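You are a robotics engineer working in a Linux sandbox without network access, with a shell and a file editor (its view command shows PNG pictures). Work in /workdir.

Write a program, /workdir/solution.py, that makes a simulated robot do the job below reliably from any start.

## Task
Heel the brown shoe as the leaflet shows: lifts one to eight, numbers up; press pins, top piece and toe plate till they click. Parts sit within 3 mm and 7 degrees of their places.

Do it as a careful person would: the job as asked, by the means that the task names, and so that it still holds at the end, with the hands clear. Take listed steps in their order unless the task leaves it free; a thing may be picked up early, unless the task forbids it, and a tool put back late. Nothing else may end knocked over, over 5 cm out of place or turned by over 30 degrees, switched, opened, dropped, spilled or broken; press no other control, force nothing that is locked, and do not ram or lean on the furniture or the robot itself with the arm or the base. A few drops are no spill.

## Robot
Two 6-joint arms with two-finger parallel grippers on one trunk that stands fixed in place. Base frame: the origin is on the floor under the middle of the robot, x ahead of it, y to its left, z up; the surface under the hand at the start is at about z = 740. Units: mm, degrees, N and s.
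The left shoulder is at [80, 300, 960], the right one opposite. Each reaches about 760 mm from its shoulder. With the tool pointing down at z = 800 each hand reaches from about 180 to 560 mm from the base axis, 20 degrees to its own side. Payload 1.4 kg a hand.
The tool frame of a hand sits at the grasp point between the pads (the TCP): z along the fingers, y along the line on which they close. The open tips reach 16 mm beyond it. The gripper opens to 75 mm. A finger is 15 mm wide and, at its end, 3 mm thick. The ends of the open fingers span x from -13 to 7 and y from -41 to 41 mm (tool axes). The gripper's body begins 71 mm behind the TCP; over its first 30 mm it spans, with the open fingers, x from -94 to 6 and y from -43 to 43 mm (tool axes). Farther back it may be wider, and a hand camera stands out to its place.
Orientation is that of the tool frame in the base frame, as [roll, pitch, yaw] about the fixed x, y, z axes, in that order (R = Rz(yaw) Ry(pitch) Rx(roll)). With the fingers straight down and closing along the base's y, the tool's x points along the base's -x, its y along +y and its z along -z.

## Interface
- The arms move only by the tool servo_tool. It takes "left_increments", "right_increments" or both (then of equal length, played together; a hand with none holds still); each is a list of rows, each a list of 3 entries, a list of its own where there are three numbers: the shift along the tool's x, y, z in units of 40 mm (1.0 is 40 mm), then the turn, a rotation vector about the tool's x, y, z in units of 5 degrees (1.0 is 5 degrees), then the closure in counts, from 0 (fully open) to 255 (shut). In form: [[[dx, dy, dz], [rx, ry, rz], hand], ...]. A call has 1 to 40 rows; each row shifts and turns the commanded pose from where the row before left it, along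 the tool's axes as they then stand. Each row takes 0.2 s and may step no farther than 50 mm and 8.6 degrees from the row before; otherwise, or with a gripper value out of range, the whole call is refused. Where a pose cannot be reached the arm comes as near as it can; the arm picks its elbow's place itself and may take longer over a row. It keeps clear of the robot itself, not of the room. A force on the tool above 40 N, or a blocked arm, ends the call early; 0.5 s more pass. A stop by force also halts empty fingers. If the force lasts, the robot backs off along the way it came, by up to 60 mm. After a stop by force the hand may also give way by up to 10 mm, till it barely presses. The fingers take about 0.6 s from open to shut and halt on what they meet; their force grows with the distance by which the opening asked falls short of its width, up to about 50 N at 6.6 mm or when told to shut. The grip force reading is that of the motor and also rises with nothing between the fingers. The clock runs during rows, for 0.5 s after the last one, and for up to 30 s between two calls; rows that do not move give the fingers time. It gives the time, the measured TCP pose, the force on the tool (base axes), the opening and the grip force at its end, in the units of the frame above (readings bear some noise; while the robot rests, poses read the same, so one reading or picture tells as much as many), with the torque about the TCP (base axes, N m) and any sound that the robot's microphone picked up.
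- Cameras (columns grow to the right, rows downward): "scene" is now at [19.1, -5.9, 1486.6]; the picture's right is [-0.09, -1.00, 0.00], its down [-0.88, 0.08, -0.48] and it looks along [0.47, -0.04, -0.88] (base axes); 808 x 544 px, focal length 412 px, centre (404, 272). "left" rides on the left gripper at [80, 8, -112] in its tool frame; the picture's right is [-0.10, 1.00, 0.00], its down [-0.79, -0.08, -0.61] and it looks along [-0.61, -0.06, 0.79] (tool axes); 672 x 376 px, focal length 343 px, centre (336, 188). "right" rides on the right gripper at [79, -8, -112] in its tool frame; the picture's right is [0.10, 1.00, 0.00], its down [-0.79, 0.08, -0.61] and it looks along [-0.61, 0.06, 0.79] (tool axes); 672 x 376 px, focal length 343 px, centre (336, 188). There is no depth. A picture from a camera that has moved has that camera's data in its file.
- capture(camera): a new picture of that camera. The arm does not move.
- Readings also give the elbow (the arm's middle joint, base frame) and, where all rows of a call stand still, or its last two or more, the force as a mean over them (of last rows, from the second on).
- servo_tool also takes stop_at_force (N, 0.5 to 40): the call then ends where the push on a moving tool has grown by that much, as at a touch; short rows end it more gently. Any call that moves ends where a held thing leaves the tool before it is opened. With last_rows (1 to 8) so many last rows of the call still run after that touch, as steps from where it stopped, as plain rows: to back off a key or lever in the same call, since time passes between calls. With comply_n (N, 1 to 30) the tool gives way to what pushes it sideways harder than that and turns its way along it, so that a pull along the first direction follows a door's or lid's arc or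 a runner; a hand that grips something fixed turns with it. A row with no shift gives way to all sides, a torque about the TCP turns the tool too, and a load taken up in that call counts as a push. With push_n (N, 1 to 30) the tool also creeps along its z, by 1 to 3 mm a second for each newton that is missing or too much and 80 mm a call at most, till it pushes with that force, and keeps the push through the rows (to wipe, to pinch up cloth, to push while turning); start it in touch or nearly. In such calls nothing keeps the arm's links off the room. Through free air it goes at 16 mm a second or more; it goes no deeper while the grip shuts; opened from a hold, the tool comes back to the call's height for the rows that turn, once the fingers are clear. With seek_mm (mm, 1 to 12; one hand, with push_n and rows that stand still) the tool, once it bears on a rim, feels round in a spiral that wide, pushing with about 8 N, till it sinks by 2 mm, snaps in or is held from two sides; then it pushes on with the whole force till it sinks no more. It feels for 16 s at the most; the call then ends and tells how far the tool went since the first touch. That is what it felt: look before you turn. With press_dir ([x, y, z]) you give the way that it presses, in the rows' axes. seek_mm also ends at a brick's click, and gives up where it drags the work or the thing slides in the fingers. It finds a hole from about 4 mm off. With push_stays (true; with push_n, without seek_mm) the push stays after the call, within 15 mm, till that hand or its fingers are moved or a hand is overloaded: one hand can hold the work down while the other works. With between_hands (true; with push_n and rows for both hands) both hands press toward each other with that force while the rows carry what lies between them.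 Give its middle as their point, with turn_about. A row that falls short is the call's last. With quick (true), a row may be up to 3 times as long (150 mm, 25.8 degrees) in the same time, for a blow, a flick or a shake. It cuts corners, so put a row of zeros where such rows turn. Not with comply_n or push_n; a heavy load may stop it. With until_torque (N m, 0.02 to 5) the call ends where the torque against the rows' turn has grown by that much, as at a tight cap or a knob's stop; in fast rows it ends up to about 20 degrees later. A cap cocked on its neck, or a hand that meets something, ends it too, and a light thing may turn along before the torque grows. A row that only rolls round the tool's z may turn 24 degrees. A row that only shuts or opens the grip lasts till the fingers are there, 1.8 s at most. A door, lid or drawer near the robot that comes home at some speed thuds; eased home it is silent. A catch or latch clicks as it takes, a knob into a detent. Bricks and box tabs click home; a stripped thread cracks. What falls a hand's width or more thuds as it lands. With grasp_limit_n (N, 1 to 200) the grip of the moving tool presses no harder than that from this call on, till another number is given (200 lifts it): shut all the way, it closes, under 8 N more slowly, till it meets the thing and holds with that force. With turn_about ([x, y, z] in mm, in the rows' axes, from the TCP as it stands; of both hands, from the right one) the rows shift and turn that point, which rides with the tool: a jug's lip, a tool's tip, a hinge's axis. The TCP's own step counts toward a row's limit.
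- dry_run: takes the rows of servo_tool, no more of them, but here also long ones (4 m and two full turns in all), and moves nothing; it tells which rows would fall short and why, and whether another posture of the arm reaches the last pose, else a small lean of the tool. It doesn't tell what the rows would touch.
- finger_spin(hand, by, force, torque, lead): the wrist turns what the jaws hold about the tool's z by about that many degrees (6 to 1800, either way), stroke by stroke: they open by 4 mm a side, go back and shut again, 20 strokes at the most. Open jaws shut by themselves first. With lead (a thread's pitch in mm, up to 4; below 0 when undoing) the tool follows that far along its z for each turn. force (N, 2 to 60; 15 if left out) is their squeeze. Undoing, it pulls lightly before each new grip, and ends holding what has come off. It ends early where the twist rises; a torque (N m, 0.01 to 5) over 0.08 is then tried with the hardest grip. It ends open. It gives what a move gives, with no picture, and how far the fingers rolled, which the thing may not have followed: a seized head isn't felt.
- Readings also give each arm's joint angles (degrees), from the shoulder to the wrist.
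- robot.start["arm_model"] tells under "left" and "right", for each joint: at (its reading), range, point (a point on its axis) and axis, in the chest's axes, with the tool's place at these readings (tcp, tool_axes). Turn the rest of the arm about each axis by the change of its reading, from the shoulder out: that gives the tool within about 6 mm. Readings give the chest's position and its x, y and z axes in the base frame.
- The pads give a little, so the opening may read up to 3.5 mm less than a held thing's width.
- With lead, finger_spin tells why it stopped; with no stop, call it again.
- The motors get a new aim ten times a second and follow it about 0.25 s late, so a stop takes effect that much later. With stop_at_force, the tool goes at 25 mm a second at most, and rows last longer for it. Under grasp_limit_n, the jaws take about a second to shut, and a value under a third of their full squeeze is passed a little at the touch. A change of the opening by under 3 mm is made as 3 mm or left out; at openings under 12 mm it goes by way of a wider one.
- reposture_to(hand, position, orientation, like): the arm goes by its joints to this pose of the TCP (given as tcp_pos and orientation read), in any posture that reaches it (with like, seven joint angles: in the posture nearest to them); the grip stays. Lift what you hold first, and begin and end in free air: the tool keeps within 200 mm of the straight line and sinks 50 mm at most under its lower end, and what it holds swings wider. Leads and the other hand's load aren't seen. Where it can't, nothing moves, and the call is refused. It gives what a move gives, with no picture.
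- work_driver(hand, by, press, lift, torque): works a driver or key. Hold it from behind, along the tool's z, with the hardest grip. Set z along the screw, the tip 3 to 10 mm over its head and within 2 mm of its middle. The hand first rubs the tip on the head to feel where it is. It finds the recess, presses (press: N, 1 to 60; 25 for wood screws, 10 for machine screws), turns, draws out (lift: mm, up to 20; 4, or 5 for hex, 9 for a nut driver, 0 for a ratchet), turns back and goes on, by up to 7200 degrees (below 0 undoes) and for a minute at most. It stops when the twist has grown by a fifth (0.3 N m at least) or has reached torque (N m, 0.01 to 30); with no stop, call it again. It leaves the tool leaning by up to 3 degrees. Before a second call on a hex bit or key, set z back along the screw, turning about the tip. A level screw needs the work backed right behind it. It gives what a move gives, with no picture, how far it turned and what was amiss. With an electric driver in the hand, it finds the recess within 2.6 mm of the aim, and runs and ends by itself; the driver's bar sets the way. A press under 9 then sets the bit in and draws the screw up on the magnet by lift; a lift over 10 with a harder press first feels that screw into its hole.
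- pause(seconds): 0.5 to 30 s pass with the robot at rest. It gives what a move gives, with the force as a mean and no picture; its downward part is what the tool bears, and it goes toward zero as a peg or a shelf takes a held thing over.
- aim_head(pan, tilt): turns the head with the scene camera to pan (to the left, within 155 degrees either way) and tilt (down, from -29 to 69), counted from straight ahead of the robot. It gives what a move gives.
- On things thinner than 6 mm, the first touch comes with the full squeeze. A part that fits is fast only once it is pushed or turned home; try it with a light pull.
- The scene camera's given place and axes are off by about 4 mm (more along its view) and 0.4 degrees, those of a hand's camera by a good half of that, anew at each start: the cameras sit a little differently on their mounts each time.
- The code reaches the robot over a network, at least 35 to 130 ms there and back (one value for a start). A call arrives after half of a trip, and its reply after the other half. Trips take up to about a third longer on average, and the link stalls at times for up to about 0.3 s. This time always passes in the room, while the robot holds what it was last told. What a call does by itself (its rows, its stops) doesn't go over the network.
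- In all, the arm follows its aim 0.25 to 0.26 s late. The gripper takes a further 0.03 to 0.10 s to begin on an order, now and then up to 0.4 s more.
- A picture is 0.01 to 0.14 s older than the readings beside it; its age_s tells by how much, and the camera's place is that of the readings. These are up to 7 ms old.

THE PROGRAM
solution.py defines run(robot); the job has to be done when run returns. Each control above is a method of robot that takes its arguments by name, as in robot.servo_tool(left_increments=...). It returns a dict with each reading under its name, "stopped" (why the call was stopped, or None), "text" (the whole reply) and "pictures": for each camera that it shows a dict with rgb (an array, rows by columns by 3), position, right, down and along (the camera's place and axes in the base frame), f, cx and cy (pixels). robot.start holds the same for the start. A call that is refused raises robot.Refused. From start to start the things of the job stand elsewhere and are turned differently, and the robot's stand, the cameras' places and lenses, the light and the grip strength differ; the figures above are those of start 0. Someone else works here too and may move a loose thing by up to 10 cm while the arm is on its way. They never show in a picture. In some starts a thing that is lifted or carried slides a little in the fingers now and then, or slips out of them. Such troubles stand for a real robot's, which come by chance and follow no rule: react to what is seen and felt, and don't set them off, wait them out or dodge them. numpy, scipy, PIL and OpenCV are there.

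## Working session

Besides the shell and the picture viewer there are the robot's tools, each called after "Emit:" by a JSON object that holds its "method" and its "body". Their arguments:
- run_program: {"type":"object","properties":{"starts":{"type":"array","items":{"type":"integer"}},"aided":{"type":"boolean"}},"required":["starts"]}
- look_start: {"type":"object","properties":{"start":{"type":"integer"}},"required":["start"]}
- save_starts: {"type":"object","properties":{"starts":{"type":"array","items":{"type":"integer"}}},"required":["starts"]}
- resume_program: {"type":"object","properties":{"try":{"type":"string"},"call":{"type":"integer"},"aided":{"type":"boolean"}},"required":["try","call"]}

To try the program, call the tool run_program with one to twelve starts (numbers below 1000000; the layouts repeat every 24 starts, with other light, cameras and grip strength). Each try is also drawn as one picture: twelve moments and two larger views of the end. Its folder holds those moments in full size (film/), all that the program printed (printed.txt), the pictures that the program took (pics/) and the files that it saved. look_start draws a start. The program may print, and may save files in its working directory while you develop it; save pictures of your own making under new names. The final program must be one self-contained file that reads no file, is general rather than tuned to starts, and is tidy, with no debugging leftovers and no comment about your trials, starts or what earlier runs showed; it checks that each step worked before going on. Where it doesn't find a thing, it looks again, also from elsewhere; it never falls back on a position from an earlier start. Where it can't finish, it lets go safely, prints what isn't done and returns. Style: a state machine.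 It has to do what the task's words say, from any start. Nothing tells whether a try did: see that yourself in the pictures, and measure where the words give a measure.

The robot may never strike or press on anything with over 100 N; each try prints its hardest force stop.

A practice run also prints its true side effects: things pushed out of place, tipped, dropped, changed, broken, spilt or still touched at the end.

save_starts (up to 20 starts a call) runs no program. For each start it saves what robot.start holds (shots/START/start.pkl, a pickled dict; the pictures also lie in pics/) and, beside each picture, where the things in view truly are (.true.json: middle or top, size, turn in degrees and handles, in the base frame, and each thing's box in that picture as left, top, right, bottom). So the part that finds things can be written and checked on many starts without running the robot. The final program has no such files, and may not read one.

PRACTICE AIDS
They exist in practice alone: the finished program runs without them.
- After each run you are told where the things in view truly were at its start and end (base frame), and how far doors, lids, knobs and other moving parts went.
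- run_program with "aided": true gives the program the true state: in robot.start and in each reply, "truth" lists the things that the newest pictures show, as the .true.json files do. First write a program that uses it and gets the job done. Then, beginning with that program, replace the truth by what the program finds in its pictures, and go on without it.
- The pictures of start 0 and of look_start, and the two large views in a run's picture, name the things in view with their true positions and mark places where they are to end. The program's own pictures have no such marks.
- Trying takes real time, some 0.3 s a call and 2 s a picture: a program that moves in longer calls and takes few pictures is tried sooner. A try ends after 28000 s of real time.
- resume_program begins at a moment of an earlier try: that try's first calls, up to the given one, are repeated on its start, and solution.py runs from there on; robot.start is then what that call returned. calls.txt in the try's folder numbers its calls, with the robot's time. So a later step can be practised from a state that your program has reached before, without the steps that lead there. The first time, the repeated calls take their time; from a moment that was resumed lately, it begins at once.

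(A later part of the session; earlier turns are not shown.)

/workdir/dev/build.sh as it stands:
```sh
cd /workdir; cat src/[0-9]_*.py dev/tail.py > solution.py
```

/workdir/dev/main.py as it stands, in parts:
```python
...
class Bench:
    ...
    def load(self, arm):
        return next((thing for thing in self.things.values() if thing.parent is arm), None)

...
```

```bash
cd /workdir; cat src/7_*.py; cat dev/tail.py
```

```text
# ---------------------------------------------------------------- choosing an arm and a grip

class Seat(NamedTuple):
    """Where a part belongs, and how far above that it begins to engage."""
    frame: np.ndarray
    entry: float = 0.0


PIN_TOP = PIN_LENGTH - PIN_DEPTH
STACK_TOP = len(LIFTS) * LIFT_THICKNESS
SEATS = {  # on the shoe, in the leaflet's order
    **{name: Seat(shift(x, 0, -PIN_DEPTH), PIN_DEPTH) for name, x in zip(PINS, (-HOLE_X, HOLE_X))},
    **{name: Seat(shift(z=(below + 1) * LIFT_THICKNESS), PIN_TOP - below * LIFT_THICKNESS)
       for below, name in enumerate(LIFTS)},
    "top piece": Seat(shift(z=STACK_TOP + TOP_THICKNESS), PIN_TOP - STACK_TOP),
    "toe plate": Seat(shift(*TOE + PLATE_THICKNESS * UP), PEG_LENGTH)}


class Plan(NamedTuple):
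    """Which arm takes a part, with which pose of the tool on the part, and where it puts it."""
    arm: Arm
    grasp: np.ndarray
    base: Body
    seat: Seat


def opening_for(part):
    return 22 if part.name in PINS else min(part.shape.size[0] + 13, 75)


def grasps(arm, part):
    """Poses of the tool on the part, each with its tilt. Flat parts are held by their two ends."""
    if part.name in PINS:
        point, yaws = 36 * UP, [arm.facing(part.frame) - heading(part.frame[:3, 0])]
    else:
        point, yaws = part.shape.middle - UP * min(part.shape.thickness - 2, 2.8), (-90, 90)
    return [(hand_pose(point, yaw, tilt), tilt) for yaw in yaws for tilt in range(14, 47, 4)]


def strain(arm, frame, height, room=None):
    """How awkward it is to work at that pose and up to that height above it; infinite if it can't be."""
    gap = room(frame) if room else np.inf
    comfort = min(arm.comfort(arm.angles_for(raised(frame, rise))) for rise in (0, height))
    return np.inf if gap < 4 or comfort < 5 else 3 * max(16 - comfort, 0) + 1.5 * max(18 - gap, 0)


def make_plan(bench, part):
    """The easiest way to the part's seat, or else to the pin block, where the other arm takes over."""
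    seat = SEATS[part.name]
    room = bench.room_for(bench.bulk(opening_for(part)))
    home = bench.shoe.frame @ seat.frame
    plans = []
    for arm in bench.arms:
        for grasp, tilt in grasps(arm, part):
            cost = abs(tilt - 22) * (1 if part.name in LIFTS else 2) + strain(arm, part.frame @ grasp, 40, room)
            if cost == np.inf:
                continue
            goals = [(0, bench.shoe, seat)]
            if part.name in PINS:
                yaw = arm.facing(home) - heading((home @ grasp)[:3, 2])
                goals = [(0, bench.shoe, seat._replace(frame=seat.frame @ spin(z=yaw)))]
            else:
                square = heading(home[:3, 0]) - heading(bench.block.frame[:3, 0])
                goals += [(45 + abs(yaw), bench.block, Seat(shift(z=part.shape.thickness) @ spin(z=square + yaw)
                                                            @ shift(*-part.shape.middle)))
                          for yaw in (0, 40, -40, 80, -80)]
            plans += [(cost + detour + strain(arm, base.frame @ goal.frame @ grasp, goal.entry + 25, room),
                       Plan(arm, grasp, base, goal)) for detour, base, goal in goals]
    cost, plan = min(plans, key=lambda entry: entry[0], default=(np.inf, None))
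    if cost == np.inf:
        raise Setback(f"the {part.name} is out of reach")
    return plan


def pressing_pose(bench, part):
    """The arm that presses best on the part with its fingertips, and its tool's pose on the part."""
    choices = []
    for arm in bench.arms:
        yaw = -90 if part.name in LIFTS else arm.facing(part.frame) - heading(part.frame[:3, 0])
        for tilt in range(10, 47, 3):
            touch = hand_pose(FINGERTIP_RADIUS * UP, yaw, tilt)
            choices.append((3 * tilt + strain(arm, levelled(part.frame) @ touch, 20), arm, touch))
    return min(choices, key=lambda choice: choice[0])[1:]


# ---------------------------------------------------------------- the job

class State(enum.Enum):
    SURVEY = enum.auto()
    CHOOSE = enum.auto()
    LOCATE = enum.auto()
    PICK = enum.auto()
    OFFER = enum.auto()
    SLIDE = enum.auto()
    PUSH = enum.auto()
    RELEASE = enum.auto()
    CHECK = enum.auto()
    PRESS = enum.auto()
    RECOVER = enum.auto()
    LEAVE = enum.auto()
    END = enum.auto()


class Job:
    """The state machine. Each state is a method that gives the next state or raises a Setback."""
    MOST_SETBACKS = 10

    def __init__(self, robot):
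        self.bench = Bench(robot)
        self.to_do = [self.bench.things[name] for name in SEATS]
        self.clicked = set()
        self.part = self.plan = self.arm = self.setback = None
        self.setbacks = self.presses = 0

    def run(self, state=State.SURVEY):
        while state is not State.END:
            try:
                state = getattr(self, state.name.lower())()
            except Setback as setback:
                self.setback, self.setbacks = setback, self.setbacks + 1
                state = State.RECOVER if self.setbacks <= self.MOST_SETBACKS else State.LEAVE

    def survey(self):
        self.bench.rise()
        self.bench.sweep(Bench.FIRST_VIEWS)
        return State.CHOOSE

    def choose(self):
        if not self.to_do:
            return State.LEAVE
        self.part = self.to_do[0]
        return State.LOCATE

    def locate(self):
        bench, part = self.bench, self.part
        if not bench.shoe.parent:
            bench.search(bench.shoe)
        if not bench.block.parent:
            bench.search(bench.block)
        for pin, x in zip(bench.pins, (-BLOCK_HOLE_X, BLOCK_HOLE_X)):
            if pin.frame is None:
                pin.put(bench.block, shift(x, 0, -BLOCK_HEIGHT), [0.3, 0.3, 0.3, 1, 1, 0])
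                pin.shape.sunk = BLOCK_HEIGHT
        if not part.parent:
            bench.search(part)
        if part.parent is bench.shoe:
            return State.CHECK
        return State.OFFER if part.parent is self.arm else State.PICK

    def pick(self):
        bench, part = self.bench, self.part
        self.plan = make_plan(bench, part)
        arm, grasp = self.arm, _ = self.plan[:2]
        tip = shift(*FINGERTIP)
        arm.grip(opening_for(part))
        bench.travel(arm, raised(part.frame @ grasp, 35 if part.name in PINS else 24), exactly=True)
        bench.expect(arm, part)
        underside = part.frame[2, 3] - np.ptp(part.shape.corners[:, 2])
        stands_free = part.name in PINS or (abs(underside - BOARD_Z - REST_HEIGHT) < 4 and not self.setbacks)
        height = self.line_up(lambda: (part.frame @ grasp @ tip, tip), [part],
                              [1.2, 1.5, 1.0, 1.5, 3, 2.5], 0 if stands_free else 8)
        if not stands_free:
            arm.swing(-height - 1)
        arm.grip(0, grasp_limit_n=200 if part.name in (*PINS, "top piece") else 20)
        if not self.holds():
            raise Missing(part)
        if part.name in PINS:
            part.loosen([0.3, 0.3, 0.1, 1.5, 1.5, 0])
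            bench.expect(arm)
            part.hand_to(arm, [0.4, 0.4, 0.3, 1, 1, 0])
            part.shape.sunk = 0
        else:
            part.hand_to(arm, [3, 1, 1.2, 3, 2, 4])
            squared_by_jaws = Match(inverse(grasp), np.diag(np.square([0.3, 20, 20, 30, 1.5, 0.7])))
            bench.world.room.learn(arm, part, squared_by_jaws)
        return State.OFFER

    def offer(self):
        """Brings the part over its place and lets it begin to engage."""
        bench, part, (arm, _, base, seat) = self.bench, self.part, self.plan

        def aim():
            return base.frame @ raised(seat.frame, seat.entry), inverse(arm.frame) @ part.frame

        goal, spot = aim()
        bench.travel(arm, raised(goal, 22) @ inverse(spot), exactly=True)
        bench.expect(arm, part, base)
        leeway = [0.7, 0.7, 2.5, 1.5, 1.5, 8 if part.name in PINS else 1.5] if seat.entry else [3, 2, 3, 3, 2, 4]
        height = self.line_up(aim, [part, base], leeway, 6)
        if arm.swing(-height - min(seat.entry, 7)) > (6 if part.name == "top piece" or not seat.entry else 4.3):
            raise Setback(f"the {part.name} did not go on")
        if base is bench.block or part.name == "toe plate":
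            return State.RELEASE
        return State.SLIDE if part.name in LIFTS else State.PUSH

    def slide(self):
        """Takes a lift down the pins."""
        arm = self.arm
        goal = self.bench.shoe.frame @ raised(self.plan.seat.frame, 2) @ inverse(self.part.frame) @ arm.frame
        if arm.frame[2, 3] - goal[2, 3] > 4:
            arm.play(arm.line(arm.aim_angles, arm.angles_for(goal), 8))
        return State.RELEASE

    def push(self):
        """Presses the held part home."""
        if not self.arm.push(28):
            raise Setback(f"the {self.part.name} did not click")
        self.clicked.add(self.part)
        return State.RELEASE

    def release(self):
        bench, part, (arm, _, base, seat) = self.bench, self.part, self.plan
        arm.grip(min(arm.opening + 11, 75))
        if part.name in PINS:
            part.put(base, seat.frame, [0.2, 0.2, 0.5, 0.7, 0.7, 0])
            part.shape.sunk = PIN_DEPTH
        elif base is bench.shoe:
            part.put(base, seat.frame, [0.4, 0.4, 2, 2, 2, 1.5])
        else:
            part.put(bench.world.room, base.frame @ seat.frame, [3, 3, 1, 0.5, 0.5, 4])
        bench.shoe.loosen([1, 1, 0, 0, 0, 0.5])
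        return State.CHECK if base is bench.shoe else State.PICK

    def check(self):
        """Looks whether the part sits in its place."""
        bench, part, arm = self.bench, self.part, self.arm
        home = bench.shoe.frame @ SEATS[part.name].frame
        bench.travel(arm, bench.view_of(arm, (*home[:2, 3], bench.shoe.frame[2, 3] + 22), 205))
        bench.expect(arm, bench.shoe, part)
        miss = step_between(bench.shoe.frame @ SEATS[part.name].frame, part.frame)
        flush = part.name in PINS or (miss[2] < 1.5 and lean_of(step(miss)) < 3)
        if not flush or part.name not in LIFTS and part not in self.clicked:
            return State.PRESS
        if part.name == "top piece" and not self.presses:
            return State.PRESS
        if part.name in LIFTS:
            bench.world.buried.update(bench.things[name] for name in LIFTS[:LIFTS.index(part.name)])
            for pin in bench.pins:
                pin.shape.sunk += LIFT_THICKNESS
        self.to_do.remove(part)
        self.setbacks = self.presses = 0
        return State.CHOOSE

    def press(self):
        """Presses a flat part home with the fingertips; on a lift they straddle the pins."""
        bench, part = self.bench, self.part
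        self.presses += 1
        if self.presses > 3:
            raise Setback(f"the {part.name} does not go home")
        arm, touch = self.arm, _ = pressing_pose(bench, part)
        tip = shift(*FINGERTIP)
        arm.grip(34 if part.name in LIFTS else 0)
        bench.travel(arm, raised(levelled(part.frame) @ touch, 20), exactly=True)
        bench.expect(arm, bench.shoe, part)
        height = self.line_up(lambda: (levelled(part.frame) @ touch @ tip, tip), [part], [1.5, 1.5, 2, 3, 4, 5], 6)
        arm.swing(-height - 1)
        if arm.push(8 if part.name in LIFTS else 20 if part in self.clicked else 28):
            self.clicked.add(part)
        part.put(bench.shoe, SEATS[part.name].frame, [0.4, 0.4, 2, 2, 2, 1.5])
        bench.shoe.loosen([1, 1, 0, 0, 0, 0.5])
        return State.CHECK

    def recover(self):
        arm, part = self.arm, self.part
        if isinstance(self.setback, Missing):
            self.setback.thing.forget()
        if part.parent is arm and not self.holds():
            part.forget()
        if part.parent is not arm:
            arm.grip(opening_for(part))
        arm.swing(12)
        return State.LOCATE

    def leave(self):
        for arm in self.bench.arms:
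            self.bench.park(arm)
        if self.to_do:
            print(f"Stopped: {self.setback}. Not done: {', '.join(part.name for part in self.to_do)}.")
        return State.END

    def holds(self):
        return -3.6 < self.arm.opening - self.part.shape.size[0] < 2

    def line_up(self, aim, watched, leeway, gap):
        """Brings a frame on the hand to that gap over its goal, as the pictures show both.
        aim gives the goal and the frame. The result is the gap that was reached."""
        arm, leeway = self.arm, np.array(leeway)
        for patience in np.linspace(1.1, 1.8, 6):
            goal, spot = aim()
            arm.approach(arm.swung(goal, gap), spot, leeway)
            self.bench.expect(arm, *watched)
            goal, spot = aim()
            height = (arm.frame @ spot - goal)[2, 3]
            miss = step_between(goal, raised(arm.swung(arm.frame @ spot, -height), height - gap))
            if (np.abs(miss) < patience * leeway).all():
                return height
        raise Setback("the hand does not come to rest in its place")


def run(robot):
    Job(robot).run()


# ======== development harness
import pickle as _pk, time as _tm, traceback as _tb, os as _os
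np.set_printoptions(precision=2, suppress=True, linewidth=200)
class _Log:
    f=None; calls=0; pics=0; truth={}; clock=0; replies=[]; t0=_tm.time()
def say(*a): print('[%d %.0f]'%(_Log.calls,_Log.clock),*a,file=_Log.f,flush=True)
class _Robot:
    def __init__(s,r): s.r=r; s.start=r.start; s.Refused=r.Refused
    def __getattr__(s,name):
        def call(**kw):
            _Log.calls+=1
            d=getattr(s.r,name)(**kw); _Log.clock=d.get('clock',_Log.clock)
            for t in d.get('truth',[]): _Log.truth[t['name']]=t
            e=dict(d); e['pictures']={k:{**v,'rgb':cv2.imencode('.png',np.asarray(v['rgb']))[1]} for k,v in d.get('pictures',{}).items()}
            _pk.dump((name,kw,e),_Log.rec); _Log.rec.flush()
            odd={k:v for k,v in d.items() if not k.startswith(('left_','right_','chest','clock','text','pictures','truth','head','taken','stops so','stopped in')) and 'joints allow' not in k and v is not None}
            if odd: say('!!',name,odd)
            return d
        return call
def _overlay(world,hand,picture,tag=''):
    im=cv2.resize(np.clip(picture.colours[...,::-1],0,255).astype(np.uint8),None,fx=2,fy=2,interpolation=cv2.INTER_CUBIC)
    for t in world.known():
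        for u in picture.outline(t.shape,inverse(hand.camera.frame)@t.frame,world.hidden(hand,picture,t))[0]:
            cv2.circle(im,tuple(int(round(x*2+.5)) for x in u),0,(0,255,0),-1)
    cv2.putText(im,'%d %s'%(_Log.calls,tag),(5,570),0,.8,(0,255,255),2); cv2.imwrite('o%03d.jpg'%_Log.calls,im,[1,92])
def _wrap(cls,name,after):
    old=getattr(cls,name)
    def new(s,*a,**k):
        r=old(s,*a,**k); after(s,r,*a,**k); return r
    setattr(cls,name,new)
_notes=[]
def _m(s,m,hand,picture,body):
    if m and body is not hand: _notes.append((body,m.share,m.seen,step_between(inverse(hand.camera.frame)@body.frame,m.frame)))
_wrap(World,'match',_m)
def _ta(s,r,hand,picture,*a,**k):
    say('look',hand.name[0],' '.join('%s%s:%.2f/%.2f%s'%('' if b in r else '~',b.name.replace('lift ','L'),a,c,d.round(1) if b is getattr(_Log,'part',None) or b is s.shoe else '') for b,a,c,d in _notes)); _notes.clear()
    _overlay(s,hand,picture)
_wrap(World,'track_all',_ta)
_wrap(World,'discover',lambda s,r,*a,**k:_notes.clear())
_wrap(World,'verify',lambda s,r,h,p,t,*a:r and say('found',t.name,t.frame[:3,3],'%.1f'%heading(t.frame[:3,0])))
_wrap(Arm,'settle',lambda s,r,goal,shaken=range(6),**k:say('  settle',list(shaken),s.angles.round(),'dq',s.angles-goal,'dp',s.chain.forward(s.angles)[0][:3,3]-s.chain.forward(goal)[0][:3,3]))
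_run=run
import io as _io
def _dump(job,tag):
    class P(_pk.Pickler):
        def persistent_id(s,o):
            if isinstance(o,_Robot): return 'robot'
            if isinstance(o,Missing): return ('missing',o.thing.name)
            if isinstance(o,type) and globals().get(o.__name__) is o: return o.__name__
    b=_io.BytesIO(); P(b).dump(job); _pk.dump((_Log.calls,tag,b.getvalue()),_Log.states); _Log.states.flush()
def _load(data,robot):
    class U(_pk.Unpickler):
        def persistent_load(s,i): return robot if i=='robot' else i if isinstance(i,tuple) else globals()[i]
    job=U(_io.BytesIO(data)).load()
    if isinstance(job.setback,tuple): job.setback=Missing(job.bench.things[job.setback[1]])
    for n,t in job.bench.things.items():
        if n in PINS: SHAPES[n].sunk=t.shape.sunk
        t.shape=SHAPES[n]
    _Log.job=job
    return job
_wrap(Bench,'picture',lambda s,r,arm:_dump(_Log.job,'picture'))
def run(robot):
    _Log.f=open('log.txt','w'); _Log.rec=open('rec.pkl','wb'); _pk.dump(dict(robot.start),_Log.rec)
    _Log.states=open('states.pkl','wb')
    try:
        if '_RESUME' in globals():
            import zlib,base64
            job=_load(zlib.decompress(base64.b64decode(_RESUME[1])),_Robot(robot)); job.run(State[_RESUME[0].upper()])
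        else: _run(_Robot(robot))
    except Exception: say(_tb.format_exc()); print(_tb.format_exc()[-500:])
    say('real time %.0f'%(_tm.time()-_Log.t0))

def _state(name):
    old=getattr(Job,name)
    def new(s):
        _Log.part=s.part; _Log.job=s; _dump(s,name)
        if name not in('choose','locate'): say('==',name.upper(),s.part and s.part.name, s.setback if name=='recover' else '')
        try: r=old(s)
        except Setback as e: say('XX',name,s.part and s.part.name,e); raise
        if name=='pick': say('opening',s.arm.opening)
        if name=='check': say('sits',s.part.name,step_between(s.bench.shoe.frame@SEATS[s.part.name].frame,s.part.frame))
        if name=='offer': say('inhand',step_between(inverse(s.plan.grasp),inverse(s.arm.frame)@s.part.frame))
        return r
    setattr(Job,name,new)
for _s in State:
    if hasattr(Job,_s.name.lower()): _state(_s.name.lower())
_mp=make_plan
def make_plan(bench,part):
    p=_mp(bench,part); T=part.frame@p.grasp; say('plan',part.name,p.arm.name,'tilt %.0f yaw %.0f'%(180-lean_of(T),heading(T[:3,1])-90),'z %.1f'%part.frame[2,3],'to',p.base.name,p.arm.angles_for(T).round(),p.arm.angles_for(p.base.frame@p.seat.frame@p.grasp).round()); return p
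def _where(s):
    j=_Log.job
    return step_between(j.plan.base.frame@j.plan.seat.frame,j.part.frame) if j.part.parent is s else carry(inverse(j.part.frame)@s.frame,FINGERTIP) if j.part.parent else ''
_wrap(Arm,'swing',lambda s,r,h:say('swing %.1f missing %.1f'%(h,r),_where(s),s.force))
_wrap(Arm,'bear',lambda s,r,f:say('  bear %.0f'%f,_where(s),s.force))
_wrap(Job,'line_up',lambda s,r,aim,*a:say('lined up',step_between(aim()[0],s.arm.swung(s.arm.frame@aim()[1],-r)),'%.1f'%r))
_wrap(World,'follow',lambda s,r,h,p,b:(say('follow',b.name,r,['%.2f/%.2f %s'%(a,c,d.round(1)) for _,a,c,d in _notes]),_notes.clear()))
```

```bash
cd /workdir; ls runs; ls dev; cat dev/sum.sh dev/lg.sh dev/sh.py dev/resume.py; sh dev/sum.sh 014 40 110
```

```text
003_start0
004_start0
004_start14
005_start0
006_start0
007_start6
008_start6
009_start6
010_start0
010_start19
010_start6
011_start19
012_start19
013_start19
014_start1
014_start10
014_start11
014_start12
014_start19
014_start2
014_start3
014_start4
014_start6
a1.py
a10.py
a11.py
a2.py
a3.py
a4.py
a5.py
a6.py
a7.py
a8.py
a9.py
b1.py
b2.py
b3.py
b4.py
b5.pkl
b5.py
ba.py
base.py
build.sh
c1.py
c2.py
d1.py
d2.py
e1.py
e2.py
e3.py
ed.py
kin.py
kin_only.py
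lg.sh
load.py
main.py
mk2.py
mock.py
plot.py
resume.py
sba.py
sh.py
show.py
sum.sh
tail.py
vis0.py
x1.py
x2.py
for d in /workdir/runs/$1*; do echo "--- $(basename $d) snaps $(grep -c "'snap" $d/log.txt) $(tail -1 $d/log.txt)"; grep -E "XX|!!|Error|follow" $d/log.txt | grep -v "{'heard': 'snap'}" | sed -e 's/  */ /g; s/\[ /[/g; s/ \]/]/g; s/; the commanded pose is now the measured one//' | cut -c1-${3:-130} | head -${2:-7}; done
# lg.sh run from to [width] [exclude]
awk -v a=$2 -v b=$3 '{n=substr($1,2)+0; if(n>=a&&n<=b)print}' /workdir/runs/$1/log.txt | grep -vE "${5:-zzz}" | grep -v "{'stops so far': [0-9]*}" | sed -e 's/  */ /g; s/\[ /[/g; s/ \]/]/g' | cut -c1-${4:-170}
import sys,cv2,glob,numpy as np,os
# sh.py run ids [cols scale x0 x1 y0 y1 gamma]; an id may be run:id
ids=sys.argv[2].split(','); a=[float(x) for x in sys.argv[3:]]; a+=[2,.5,0,1344,0,578,1][len(a):]; cols=int(a[0]); x0,x1,y0,y1=map(int,a[2:6])
I=[]; run=sys.argv[1]
for i in ids:
    if ':' in i: run,i=i.split(':')
    d=run if run[0]=='/' else glob.glob('/workdir/runs/'+run)[0]
    f=min(glob.glob(d+'/o*.jpg'),key=lambda f:abs(int(os.path.basename(f)[1:-4])-int(i)+.1))
    im=cv2.resize(cv2.imread(f)[y0:y1,x0:x1],None,fx=a[1],fy=a[1],interpolation=cv2.INTER_AREA); im=((im/255.)**a[6]*255).astype(np.uint8); cv2.putText(im,os.path.basename(f)[1:-4],(3,16),0,.55,(0,255,255),2); I.append(im)
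while len(I)%cols: I.append(I[0]*0)
cv2.imwrite('/workdir/v/s.png',np.vstack([np.hstack(I[i:i+cols]) for i in range(0,len(I),cols)]))
import sys,pickle,glob,zlib,base64,os
def states(run):
    f=open(glob.glob('/workdir/runs/'+run)[0]+'/states.pkl','rb')
    try:
        while 1: yield pickle.load(f)
    except EOFError: pass
if __name__=='__main__':
    c,tag,b=[s for s in states(sys.argv[1]) if s[0]==int(sys.argv[2]) and s[1]!='picture' and s[1] in sys.argv[3:4]+[s[1]]*(len(sys.argv)<4)][0]
    os.system('sh /workdir/dev/build.sh'); open('/workdir/solution.py','a').write('\n_RESUME=(%r,%r)\n'%(tag,base64.b64encode(zlib.compress(b)))); print(c,tag)
--- 014_start1 snaps 2 [140 195] real time 217
[88 136] !! servo_tool {'left hand out of reach, approached as far as the arm can': 'row 9 (row 9: the arm wou
[88 136] XX pick lift 2 the arm was stopped
[93 141] !! servo_tool {'left hand out of reach, approached as far as the arm can': 'row 2 (row 2: the arm wou
[93 141] XX pick lift 2 the arm was stopped
[98 147] !! servo_tool {'left hand out of reach, approached as far as the arm can': 'row 2 (row 2: the arm wou
[98 147] XX pick lift 2 the arm was stopped
[103 152] !! servo_tool {'left hand out of reach, approached as far as the arm can': 'row 1 (row 1: the arm wo
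[103 152] XX pick lift 2 the arm was stopped
[108 158] !! servo_tool {'left hand out of reach, approached as far as the arm can': 'row 2 (row 2: the arm wo
[108 158] XX pick lift 2 the arm was stopped
[113 163] !! servo_tool {'left hand out of reach, approached as far as the arm can': 'row 1 (row 1: the arm wo
[113 163] XX pick lift 2 the arm was stopped
[118 168] !! servo_tool {'left hand out of reach, approached as far as the arm can': 'row 1 (row 1: the arm wo
[118 168] XX pick lift 2 the arm was stopped
[124 175] !! servo_tool {'left hand out of reach, approached as far as the arm can': 'row 1 (row 1: the arm wo
[124 175] XX pick lift 2 the arm was stopped
[129 180] !! servo_tool {'left hand out of reach, approached as far as the arm can': 'row 1 (row 1: the arm wo
[129 180] XX pick lift 2 the arm was stopped
[134 186] !! servo_tool {'left hand out of reach, approached as far as the arm can': 'row 1 (row 1: the arm wo
[134 186] XX pick lift 2 the arm was stopped
[139 191] !! servo_tool {'left hand out of reach, approached as far as the arm can': 'row 2 (row 2: the arm wo
[139 191] XX pick lift 2 the arm was stopped
--- 014_start10 snaps 2 [626 817] real time 1067
[181 300] !! servo_tool {'heard': 'thud'}
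[232 392] !! servo_tool {'heard': 'thud'}
[246 412] follow lift 8 False ['0.52/0.82 [-0.6 0.4 -8.2 2.3 0.4 -2.9]', '0.61/0.87 [-0.6 2.1 -9.6 -3.7 2.9 -3
[246 412] XX check lift 8 the lift 8 is not where it was expected
[283 450] XX locate lift 8 the lift 8 is nowhere to be seen
[321 491] XX locate lift 8 the lift 8 is nowhere to be seen
[359 532] XX locate lift 8 the lift 8 is nowhere to be seen
[397 574] XX locate lift 8 the lift 8 is nowhere to be seen
[435 615] XX locate lift 8 the lift 8 is nowhere to be seen
[473 656] XX locate lift 8 the lift 8 is nowhere to be seen
[511 696] XX locate lift 8 the lift 8 is nowhere to be seen
[549 736] XX locate lift 8 the lift 8 is nowhere to be seen
[587 776] XX locate lift 8 the lift 8 is nowhere to be seen
[625 815] XX locate lift 8 the lift 8 is nowhere to be seen
--- 014_start11 snaps 2 [142 202] real time 239
[96 151] !! servo_tool {'left hand out of reach, approached as far as the arm can': 'row 9 (row 9: the arm wou
[96 151] XX pick lift 2 the arm was stopped
[101 156] !! servo_tool {'left hand out of reach, approached as far as the arm can': 'row 1 (row 1: the arm wo
[101 156] XX pick lift 2 the arm was stopped
[106 161] !! servo_tool {'left hand out of reach, approached as far as the arm can': 'row 2 (row 2: the arm wo
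[106 161] XX pick lift 2 the arm was stopped
[111 167] !! servo_tool {'left hand out of reach, approached as far as the arm can': 'row 2 (row 2: the arm wo
[111 167] XX pick lift 2 the arm was stopped
[116 172] !! servo_tool {'left hand out of reach, approached as far as the arm can': 'row 2 (row 2: the arm wo
[116 172] XX pick lift 2 the arm was stopped
[121 178] !! servo_tool {'left hand out of reach, approached as far as the arm can': 'row 2 (row 2: the arm wo
[121 178] XX pick lift 2 the arm was stopped
[126 183] !! servo_tool {'left hand out of reach, approached as far as the arm can': 'row 2 (row 2: the arm wo
[126 183] XX pick lift 2 the arm was stopped
[131 188] !! servo_tool {'left hand out of reach, approached as far as the arm can': 'row 2 (row 2: the arm wo
[131 188] XX pick lift 2 the arm was stopped
[136 194] !! servo_tool {'left hand out of reach, approached as far as the arm can': 'row 2 (row 2: the arm wo
[136 194] XX pick lift 2 the arm was stopped
[139 197] !! servo_tool {'left hand out of reach, approached as far as the arm can': 'row 3 (row 3: the arm wo
[139 197] XX recover lift 2 the arm was stopped
[141 198] !! servo_tool {'left hand out of reach, approached as far as the arm can': 'row 1 (row 1: the arm wo
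[141 198] XX recover lift 2 the arm was stopped
--- 014_start12 snaps 0 [400 404] real time 507
[19 26] follow pin 1 False ['0.67/1.00 [-2.2 1.7 0.9 -3.4 -2.1 0.5]', '0.53/1.00 [-1.5 1.2 -0.5 -4.9 -3.9 0.2]
[19 26] XX pick pin 1 the pin 1 is not where it was expected
[57 65] XX locate pin 1 the pin 1 is nowhere to be seen
[95 103] XX locate pin 1 the pin 1 is nowhere to be seen
[133 140] XX locate pin 1 the pin 1 is nowhere to be seen
[171 178] XX locate pin 1 the pin 1 is nowhere to be seen
[209 215] XX locate pin 1 the pin 1 is nowhere to be seen
[247 252] XX locate pin 1 the pin 1 is nowhere to be seen
[285 290] XX locate pin 1 the pin 1 is nowhere to be seen
[323 328] XX locate pin 1 the pin 1 is nowhere to be seen
[361 365] XX locate pin 1 the pin 1 is nowhere to be seen
[399 402] XX locate pin 1 the pin 1 is nowhere to be seen
--- 014_start19 snaps 4 [415 723] real time 1055
[134 222] !! servo_tool {'heard': 'thud'}
[371 654] follow shoe False ['0.96/0.09 [-0.4 -0.1 -0.1 0. -0. -0.2]', '0.96/0.09 [-0.4 -0.1 -0.1 0. -0. -0.2]
[371 654] XX press top piece the shoe is not where it was expected
--- 014_start2 snaps 2 [361 619] real time 858
[145 236] XX offer lift 2 the lift 2 did not go on
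[172 285] XX offer lift 2 the hand does not come to rest in its place
[199 334] XX offer lift 2 the hand does not come to rest in its place
[215 360] XX offer lift 2 the lift 2 did not go on
[224 375] XX offer lift 2 the lift 2 did not go on
[253 426] XX offer lift 2 the lift 2 did not go on
[280 475] XX offer lift 2 the hand does not come to rest in its place
[307 523] XX offer lift 2 the hand does not come to rest in its place
[316 538] XX offer lift 2 the lift 2 did not go on
[333 567] XX offer lift 2 the lift 2 did not go on
[360 616] XX offer lift 2 the hand does not come to rest in its place
--- 014_start3 snaps 2 [603 955] real time 1636
[105 169] XX offer lift 1 the lift 1 did not go on
[119 192] XX offer lift 1 the lift 1 did not go on
[397 670] XX push top piece the top piece did not click
[416 696] XX push top piece the top piece did not click
[437 722] XX push top piece the top piece did not click
[463 759] XX push top piece the top piece did not click
[486 789] XX push top piece the top piece did not click
[512 826] XX push top piece the top piece did not click
[533 854] XX push top piece the top piece did not click
[545 872] XX offer top piece the top piece did not go on
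[566 900] XX push top piece the top piece did not click
[580 923] XX offer top piece the top piece did not go on
[602 952] XX push top piece the top piece did not click
--- 014_start4 snaps 2 [403 682] real time 973
[238 403] XX offer lift 5 the lift 5 did not go on
[248 419] XX offer lift 5 the lift 5 did not go on
[265 448] XX offer lift 5 the lift 5 did not go on
[281 473] XX offer lift 5 the lift 5 did not go on
[297 500] XX offer lift 5 the lift 5 did not go on
[311 523] XX offer lift 5 the lift 5 did not go on
[338 572] XX offer lift 5 the hand does not come to rest in its place
[347 586] XX offer lift 5 the lift 5 did not go on
[359 605] XX offer lift 5 the lift 5 did not go on
[386 652] XX offer lift 5 the lift 5 did not go on
[402 678] XX offer lift 5 the lift 5 did not go on
--- 014_start6 snaps 4 [508 856] real time 1418
[82 132] follow lift 1 True ['0.50/1.00 [0.1 2.2 -3.5 -4.9 0.2 -0.4]', '0.89/1.00 [-0.1 -0.4 -5.7 3.2 0.1 0.1]
[330 569] XX push top piece the top piece did not click
[350 597] XX push top piece the top piece did not click
[371 628] XX push top piece the top piece did not click
[399 679] XX offer top piece the hand does not come to rest in its place
```

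```bash
cd /workdir; sh dev/lg.sh 014_start4 215 300 210 "settle"; cat dev/load.py dev/base.py | head -60
```

```text
[215 359] == RELEASE lift 4 
[216 361] == CHECK lift 4 
[218 364] look l shoe:0.89/0.61[-0.7 0.9 -0.8 0.1 -0. -0.1] ~L3:1.00/0.19 L4:0.92/0.72[-0.7 -0.2 -0.7 -0.2 -0.4 0.4] L5:1.00/0.38 pin 1:0.64/1.00 pin 2:0.90/1.00
[218 364] sits lift 4 [-0.63 -0.01 -0.53 -0.17 -0.45 0.45]
[218 364] == PICK lift 5 
[218 364] plan lift 5 left tilt 38 yaw 0 z 761.8 to shoe [13. 48. 92. 2. 97. 11.] [33. 44. 65. 36. 108. 29.]
[221 370] look l L5:0.83/1.00[0.5 0.9 -1.5 0.3 -0. 0.1]
[225 378] look l L5:0.72/0.95[-0.3 0.2 -0.2 0.1 -0.1 -0.1]
[225 378] lined up [-0.14 -0.09 0.11 -0.19 -0.52 0.15] 0.8
[226 380] opening 58.6
[226 380] == OFFER lift 5 
[228 386] look l shoe:0.89/0.29[0.5 -0.2 -0.6 0.1 -0. 0.1] L4:0.85/0.74 L5:0.98/1.00[-0.1 -0.7 -0.4 0.5 0.3 -0.4] pin 1:0.88/1.00 pin 2:0.85/1.00
[232 393] look l shoe:0.92/0.39[-0.1 -0.3 0.6 -0.1 0.1 0.1] L4:0.78/0.67 L5:0.98/1.00[-0. -0.2 -0.1 -0. -0.1 0.1]
[236 401] look l shoe:0.81/0.31[-0.4 0.4 -0.2 0. -0.1 -0.1] L4:0.92/0.72 L5:0.98/1.00[-0. -0.1 -0. 0. -0. 0.] pin 1:0.94/0.55 pin 2:0.95/0.61
[236 401] lined up [0.86 -0.83 0. -0.19 -0.14 0.34] 6.8
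[238 403] swing -13.8 missing 8.5 [0.8 -1.2 20.32 -0.46 -0.04 0.4] [3. -1.5 4.7]
[238 403] XX offer lift 5 the lift 5 did not go on
[238 403] == RECOVER lift 5 the lift 5 did not go on
[240 405] swing 12.0 missing -2.1 [1.32 -0.85 30.66 -1.37 0.59 0.43] [1.8 -1.2 -1.5]
[240 405] == OFFER lift 5 
[242 409] look l shoe:0.89/0.26[0.4 -0.2 -0.5 0.1 -0. 0.] L4:0.84/0.69 L5:0.96/1.00[0. 0.1 0. 0. -0. -0.] pin 1:0.88/1.00 pin 2:0.91/1.00
[246 416] look l shoe:0.82/0.33[0.6 -0.5 0.4 -0. -0. 0.1] L4:0.78/0.74 L5:0.97/1.00[0. -0.1 -0. -0. 0. 0.] pin 1:1.00/0.55 pin 2:0.89/0.58
[246 416] lined up [-0.39 -0.38 0. -0.39 0.08 0.09] 6.6
[248 419] swing -13.6 missing 7.7 [-0.64 -0.1 19.96 -0.45 0.11 0.02] [-8. 6.5 0.3]
[248 419] XX offer lift 5 the lift 5 did not go on
[248 419] == RECOVER lift 5 the lift 5 did not go on
[249 420] swing 12.0 missing -3.7 [-0.25 -0.19 31.11 -1.57 0.88 0.02] [7.2 -4.9 0.9]
[249 420] == OFFER lift 5 
[251 423] look l shoe:0.86/0.26[-0.1 0.1 -0.4 0.1 0. -0.] L4:0.87/0.69 L5:0.97/1.00[-0. 0.1 0. -0. 0. -0.1] pin 1:0.73/1.00 pin 2:0.79/1.00
[255 431] look l shoe:0.82/0.35[1.4 -0.7 0.6 -0. 0. 0.1] L4:0.86/0.72 L5:0.97/1.00[-0. -0. -0. 0. -0. 0.1] pin 2:0.81/0.48
[259 438] look l shoe:0.83/0.30[0. 0.6 -0.5 0.1 -0.1 -0.1] L4:0.83/0.74 L5:0.93/1.00[-0. -0.1 -0. -0.1 -0.1 0.2] pin 1:0.88/0.73 pin 2:0.92/0.79
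[263 446] look l shoe:0.82/0.34[0. -0.1 0.4 -0. 0. 0.] L4:0.85/0.72 L5:0.97/1.00[0. -0. -0. -0.1 -0. -0.] pin 1:0.89/0.55 pin 2:0.94/0.55
[263 446] lined up [-0.39 0.56 -0. -0.65 0.43 -0.2] 6.9
[265 448] swing -13.9 missing 10.6 [-1.16 0.46 20.24 -1.16 0.63 -0.22] [-1.9 0.7 3.3]
[265 448] XX offer lift 5 the lift 5 did not go on
[265 448] == RECOVER lift 5 the lift 5 did not go on
[267 450] swing 12.0 missing -3.7 [-0.01 2.23 30.5 -1.9 1.13 -0.19] [0. -0.7 -2.5]
[267 450] == OFFER lift 5 
[269 454] look l shoe:0.90/0.29[0.1 -0.1 -0.4 0.1 0.1 0.] L4:0.80/0.73 L5:0.94/1.00[-0. -0. 0. -0. 0.1 -0.1] pin 1:0.76/1.00 pin 2:0.91/1.00
[273 461] look l shoe:0.93/0.45[-0.2 0.6 -0.3 0. 0. -0.] L4:0.79/0.61 L5:0.98/1.00[-0. 0.1 0. -0.1 -0. 0.]
[277 468] look l shoe:0.92/0.49[0.1 -0.1 0.3 -0. 0.1 0.1] L4:0.72/0.60 L5:0.97/1.00[-0. 0.1 0. -0. -0. 0.]
[279 471] look l shoe:0.83/0.35[0.3 -0.1 -0.1 0. -0. 0.] L4:0.80/0.73 L5:0.96/1.00[0. -0. -0. -0. 0. 0.] pin 1:1.00/0.48 pin 2:0.89/0.55
[279 471] lined up [0.03 -0.2 0. -0.75 0.17 0.11] 5.5
[281 473] swing -12.5 missing 8.3 [0.41 -0.31 19.89 -0.91 0.21 0.16] [-7.4 5.7 2.4]
[281 473] XX offer lift 5 the lift 5 did not go on
[281 473] == RECOVER lift 5 the lift 5 did not go on
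[282 475] swing 12.0 missing -0.1 [-0.13 1.1 27.7 -1.59 0.74 0.09] [4. -2.7 -1.1]
[282 475] == OFFER lift 5 
[284 478] look l shoe:0.86/0.29[0.1 0.1 -0.4 0.1 0. 0.] L4:0.82/0.73 L5:0.97/1.00[0. -0. -0. 0. -0. 0.1] pin 1:0.76/1.00 pin 2:0.70/1.00
[288 485] look l shoe:0.90/0.42[0.8 -0.3 -0. 0. 0.1 0.1] L4:0.81/0.65 L5:0.94/1.00[0.1 0.4 -0.3 -0.1 0.4 1.4]
[292 492] look l shoe:0.83/0.33[-0.6 0.5 -0.1 0. -0. -0.1] L4:0.79/0.72 L5:0.95/1.00[0.1 0.2 -0. -0.1 0. 0.6] pin 1:0.94/0.48 pin 2:1.00/0.55
[295 498] look l shoe:0.84/0.34[-0.3 0.4 0.1 -0. 0. -0.] L4:0.77/0.72 L5:0.95/1.00[0. 0.1 0. -0.1 0. 0.2] pin 2:0.94/0.48
[295 498] lined up [0.85 -0.02 -0. -0.59 -0.69 0.47] 5.2
[297 500] swing -12.2 missing 10.6 [1.32 -0.36 20.25 -0.96 -0.51 0.58] [4. -3.1 4.8]
[297 500] XX offer lift 5 the lift 5 did not go on
[297 500] == RECOVER lift 5 the lift 5 did not go on
[299 502] swing 12.0 missing -3.3 [2.12 0.18 30.98 -1.88 0.18 0.6] [0.1 0.2 -2.4]
[299 502] == OFFER lift 5 
import glob,pickle,time,sys
exec(compile(''.join(open(f).read() for f in sorted(glob.glob('/workdir/src/[0-9]_*.py'))),'/workdir/dev/main.py','exec'))
open('/workdir/dev/main.py','w').write(''.join(open(f).read() for f in sorted(glob.glob('/workdir/src/[0-9]_*.py'))))
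np.set_printoptions(precision=2,suppress=True,linewidth=170)
def rec(run):
    f=open(glob.glob('/workdir/runs/'+run)[0]+'/rec.pkl','rb'); out=[pickle.load(f)]
    try:
        while 1: out.append(pickle.load(f))
    except EOFError: pass
    for n,k,d in out[1:]:
        for p in d['pictures'].values(): p['rgb']=cv2.imdecode(p['rgb'],1)
    return out
import numpy as np, pickle, time, cv2
from scipy.spatial.transform import Rotation as Rot
np.set_printoptions(precision=2, suppress=True, linewidth=160)
def rpy(o): return Rot.from_euler('xyz', o, degrees=True).as_matrix()
def rv(v): return Rot.from_rotvec(np.radians(v)).as_matrix()
def lg(R): return np.degrees(Rot.from_matrix(R).as_rotvec())
DOWN = np.diag([-1., 1, -1])
def toolR(yaw, tilt=0., roll=0.):
    """yaw: direction in which the camera looks; tilt: fingers lean forward."""
    return rv([0,0,yaw]) @ rv([0,-tilt,0]) @ rv([roll,0,0]) @ DOWN
LOG=[]
class Arm:
    def __init__(s, robot, side):
        s.r=robot; s.side=side; s.take(robot.start); s.cp=s.p.copy(); s.cR=s.R.copy(); s.g=0
    def take(s, d):
        s.d=d; k=s.side
        s.p=np.array(d[k+'_tcp_pos'],float); s.R=rpy(d[k+'_orientation']); s.F=np.array(d[k+'_force']); s.q=np.array(d[k+'_joint angles']); s.open=d[k+'_opening']
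    def rows(s, p, R, step=30, turn=7, n=None):
        dp=p-s.cp; w=lg(s.cR.T@R)
        n=n or int(max(1,np.ceil(np.linalg.norm(dp)/step),np.ceil(np.linalg.norm(w)/turn)))
        out=[]
        for i in range(n):
            out.append([list(map(float,s.cR.T@dp/n/40)), list(map(float,w/n/5)), s.g])
            s.cR=s.cR@rv(w/n)
        s.cp=np.array(p,float)
        return out
    def call(s, rows, tag='', **kw):
        t=time.time()
        d=s.r.servo_tool(**{s.side+'_increments':rows}, **kw); s.take(d)
        LOG.append(dict(tag=tag,side=s.side,cp=s.cp.copy(),cR=s.cR.copy(),d={k:v for k,v in d.items() if k!='pictures'}))
        print(tag,s.side[0],'t',d['clock'],'p',s.p,'err',s.p-s.cp,lg(s.R@s.cR.T),'F',s.F,'o',s.open,d['stopped'] or '', 'rt %.1f'%(time.time()-t))
        return d
    def go(s,p,R=None,tag='',still=0,step=30,turn=7,n=None,**kw):
        R=s.cR if R is None else R
        rows=s.rows(np.array(p,float),R,step,turn,n)+[[[0,0,0],[0,0,0],s.g]]*still
        return s.call(rows,tag,**kw)
    def pic(s,tag='',cam=None):
        cam=cam or s.side; t=time.time()
        d=s.r.capture(camera=cam)
        P=dict(d['pictures'][cam])
        LOG.append(dict(tag=tag,side=s.side,cam=cam,pic=P,d={**{k:v for k,v in s.d.items() if k!='pictures'},**{k:v for k,v in d.items() if k!='pictures'}}))
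        print('pic',tag,cam,'rt %.1f'%(time.time()-t))
        return P
def save(): pickle.dump(LOG,open('log.pkl','wb'))
```

```bash
cd /workdir; ls runs/014_start4 | head -80 | tr '\n' ' '; python dev/sh.py 014_start4 234,244,261,277 2 1.0 350 1050 150 578 0.8
```

```text
calls.txt film film.png log.txt o000.jpg o001.jpg o005.jpg o007.jpg o009.jpg o012.jpg o014.jpg o016.jpg o019.jpg o022.jpg o025.jpg o027.jpg o029.jpg o033.jpg o035.jpg o048.jpg o051.jpg o054.jpg o056.jpg o058.jpg o062.jpg o066.jpg o079.jpg o082.jpg o084.jpg o087.jpg o091.jpg o093.jpg o100.jpg o104.jpg o107.jpg o110.jpg o112.jpg o120.jpg o122.jpg o128.jpg o132.jpg o135.jpg o138.jpg o142.jpg o146.jpg o148.jpg o154.jpg o157.jpg o161.jpg o164.jpg o167.jpg o174.jpg o178.jpg o181.jpg o184.jpg o187.jpg o195.jpg o198.jpg o204.jpg o208.jpg o212.jpg o218.jpg o221.jpg o225.jpg o228.jpg o232.jpg o236.jpg o242.jpg o246.jpg o251.jpg o255.jpg o259.jpg o263.jpg o269.jpg o273.jpg o277.jpg o279.jpg o284.jpg o288.jpg o292.jpg 
```

View /workdir/v/s.png

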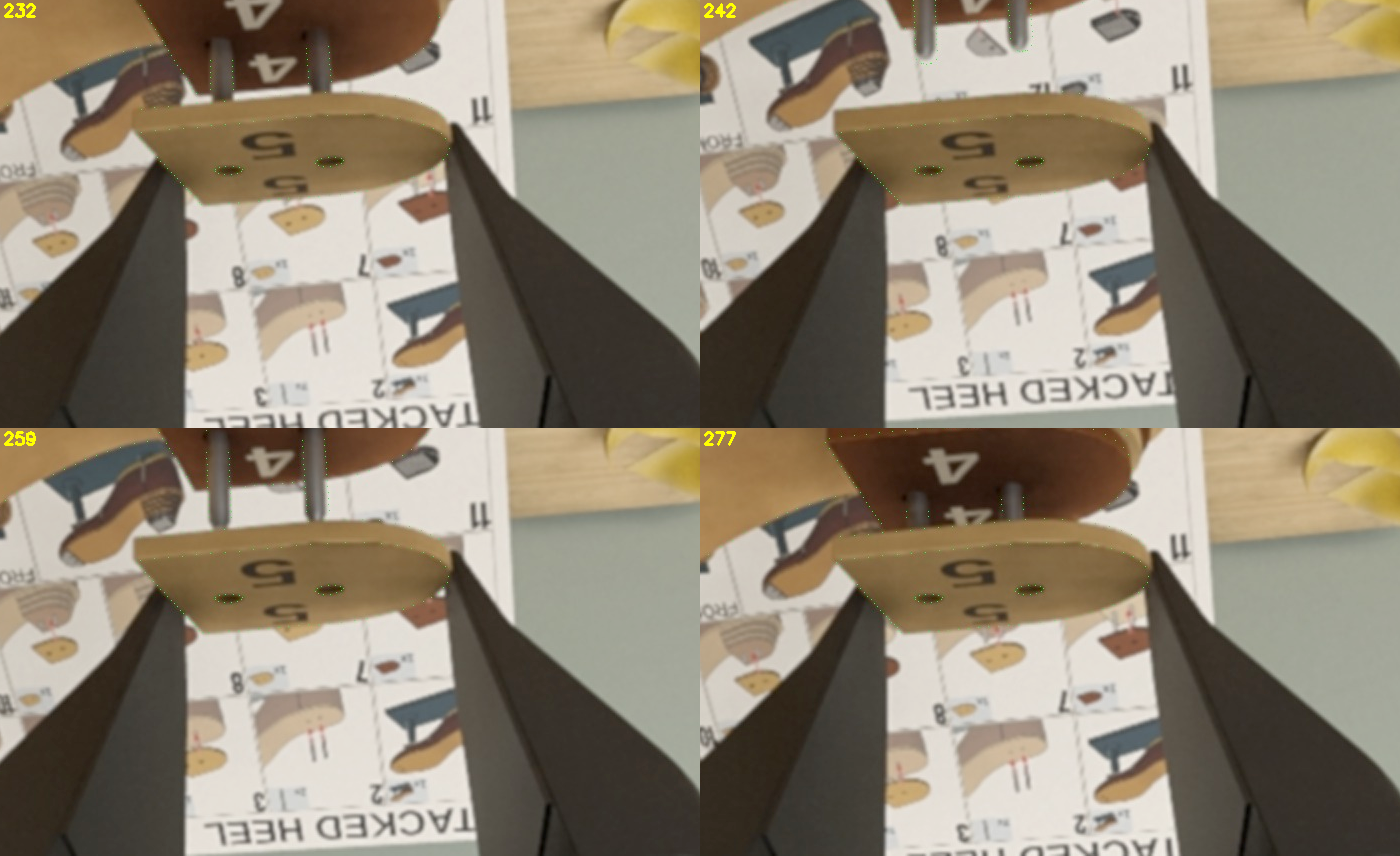

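```bash
cd /workdir; ls shots | head -30 | tr '\n' ' '; ls shots/4/pics; python -c "
import json;d=json.load(open('shots/4/pics/000_left.true.json'));print(json.dumps(d)[:900])"; ls runs/014_start4 | grep -v '^o[0-9]'; ls runs/014_start4/film runs/014_start4/pics | head -24 | tr '\n' ' '; cat runs/014_start4/printed.txt; sed -n 230,240p runs/014_start4/calls.txt | cut -c1-150
```

```text
0 1 10 11 12 13 14 15 16 17 18 19 2 20 21 22 23 24 25 26 27 28 29 3 30 31 4 5 6 7 000_left.json
000_left.png
000_left.true.json
000_right.json
000_right.png
000_right.true.json
000_scene.json
000_scene.png
000_scene.true.json
{"time_s": 0.0, "things": [{"name": "number one heel lift", "centre": [590.0, 305.0, 760.0], "size": [70.0, 60.0, 4.0], "yaw": -90.0, "tilt": 0, "foot_top_z": [758.0, 762.0], "box": [323, 232, 394, 277]}, {"name": "number two heel lift", "centre": [475.0, -281.0, 760.0], "size": [67.0, 58.0, 4.0], "yaw": -90.0, "tilt": 0, "foot_top_z": [758.0, 762.0]}, {"name": "number three heel lift", "centre": [475.0, 197.0, 760.0], "size": [64.0, 56.0, 4.0], "yaw": -90.0, "tilt": 0, "foot_top_z": [758.0, 762.0], "box": [173, 147, 262, 201]}, {"name": "number four heel lift", "centre": [590.0, -389.0, 760.0], "size": [62.0, 54.0, 4.0], "yaw": -90.0, "tilt": 0, "foot_top_z": [758.0, 762.0]}, {"name": "number five heel lift", "centre": [590.0, 195.0, 760.0], "size": [59.0, 52.0, 4.0], "yaw": -90.0, "tilt": 0, "foot_top_z": [758.0, 762.0], "box": [249, 246, 285, 283]}, {"name": "number six heel lift", "c
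calls.txt
film
film.png
log.txt
pics
printed.txt
rec.pkl
solution.py
states.pkl
runs/014_start4/film: 00_0s.png 01_28s.png 02_71s.png 03_97s.png 04_123s.png 05_154s.png 06_222s.png 07_277s.png 08_343s.png 09_431s.png 10_593s.png 11_682s.png  runs/014_start4/pics: 000_left.json 000_left.png 000_right.json 000_right.png 000_scene.json 000_scene.png 006_right.json 006_right.png 008_right.json Stopped: the lift 5 did not go on. Not done: lift 5, lift 6, lift 7, lift 8, top piece, toe plate.
230 390.8 s servo_tool
231 393.2 s servo_tool
232 393.2 s capture
233 395.9 s servo_tool
234 398.2 s servo_tool
235 400.6 s servo_tool
236 400.6 s capture
237 402.0 s servo_tool
238 403.1 s servo_tool
239 404.3 s servo_tool
240 405.4 s servo_tool
```

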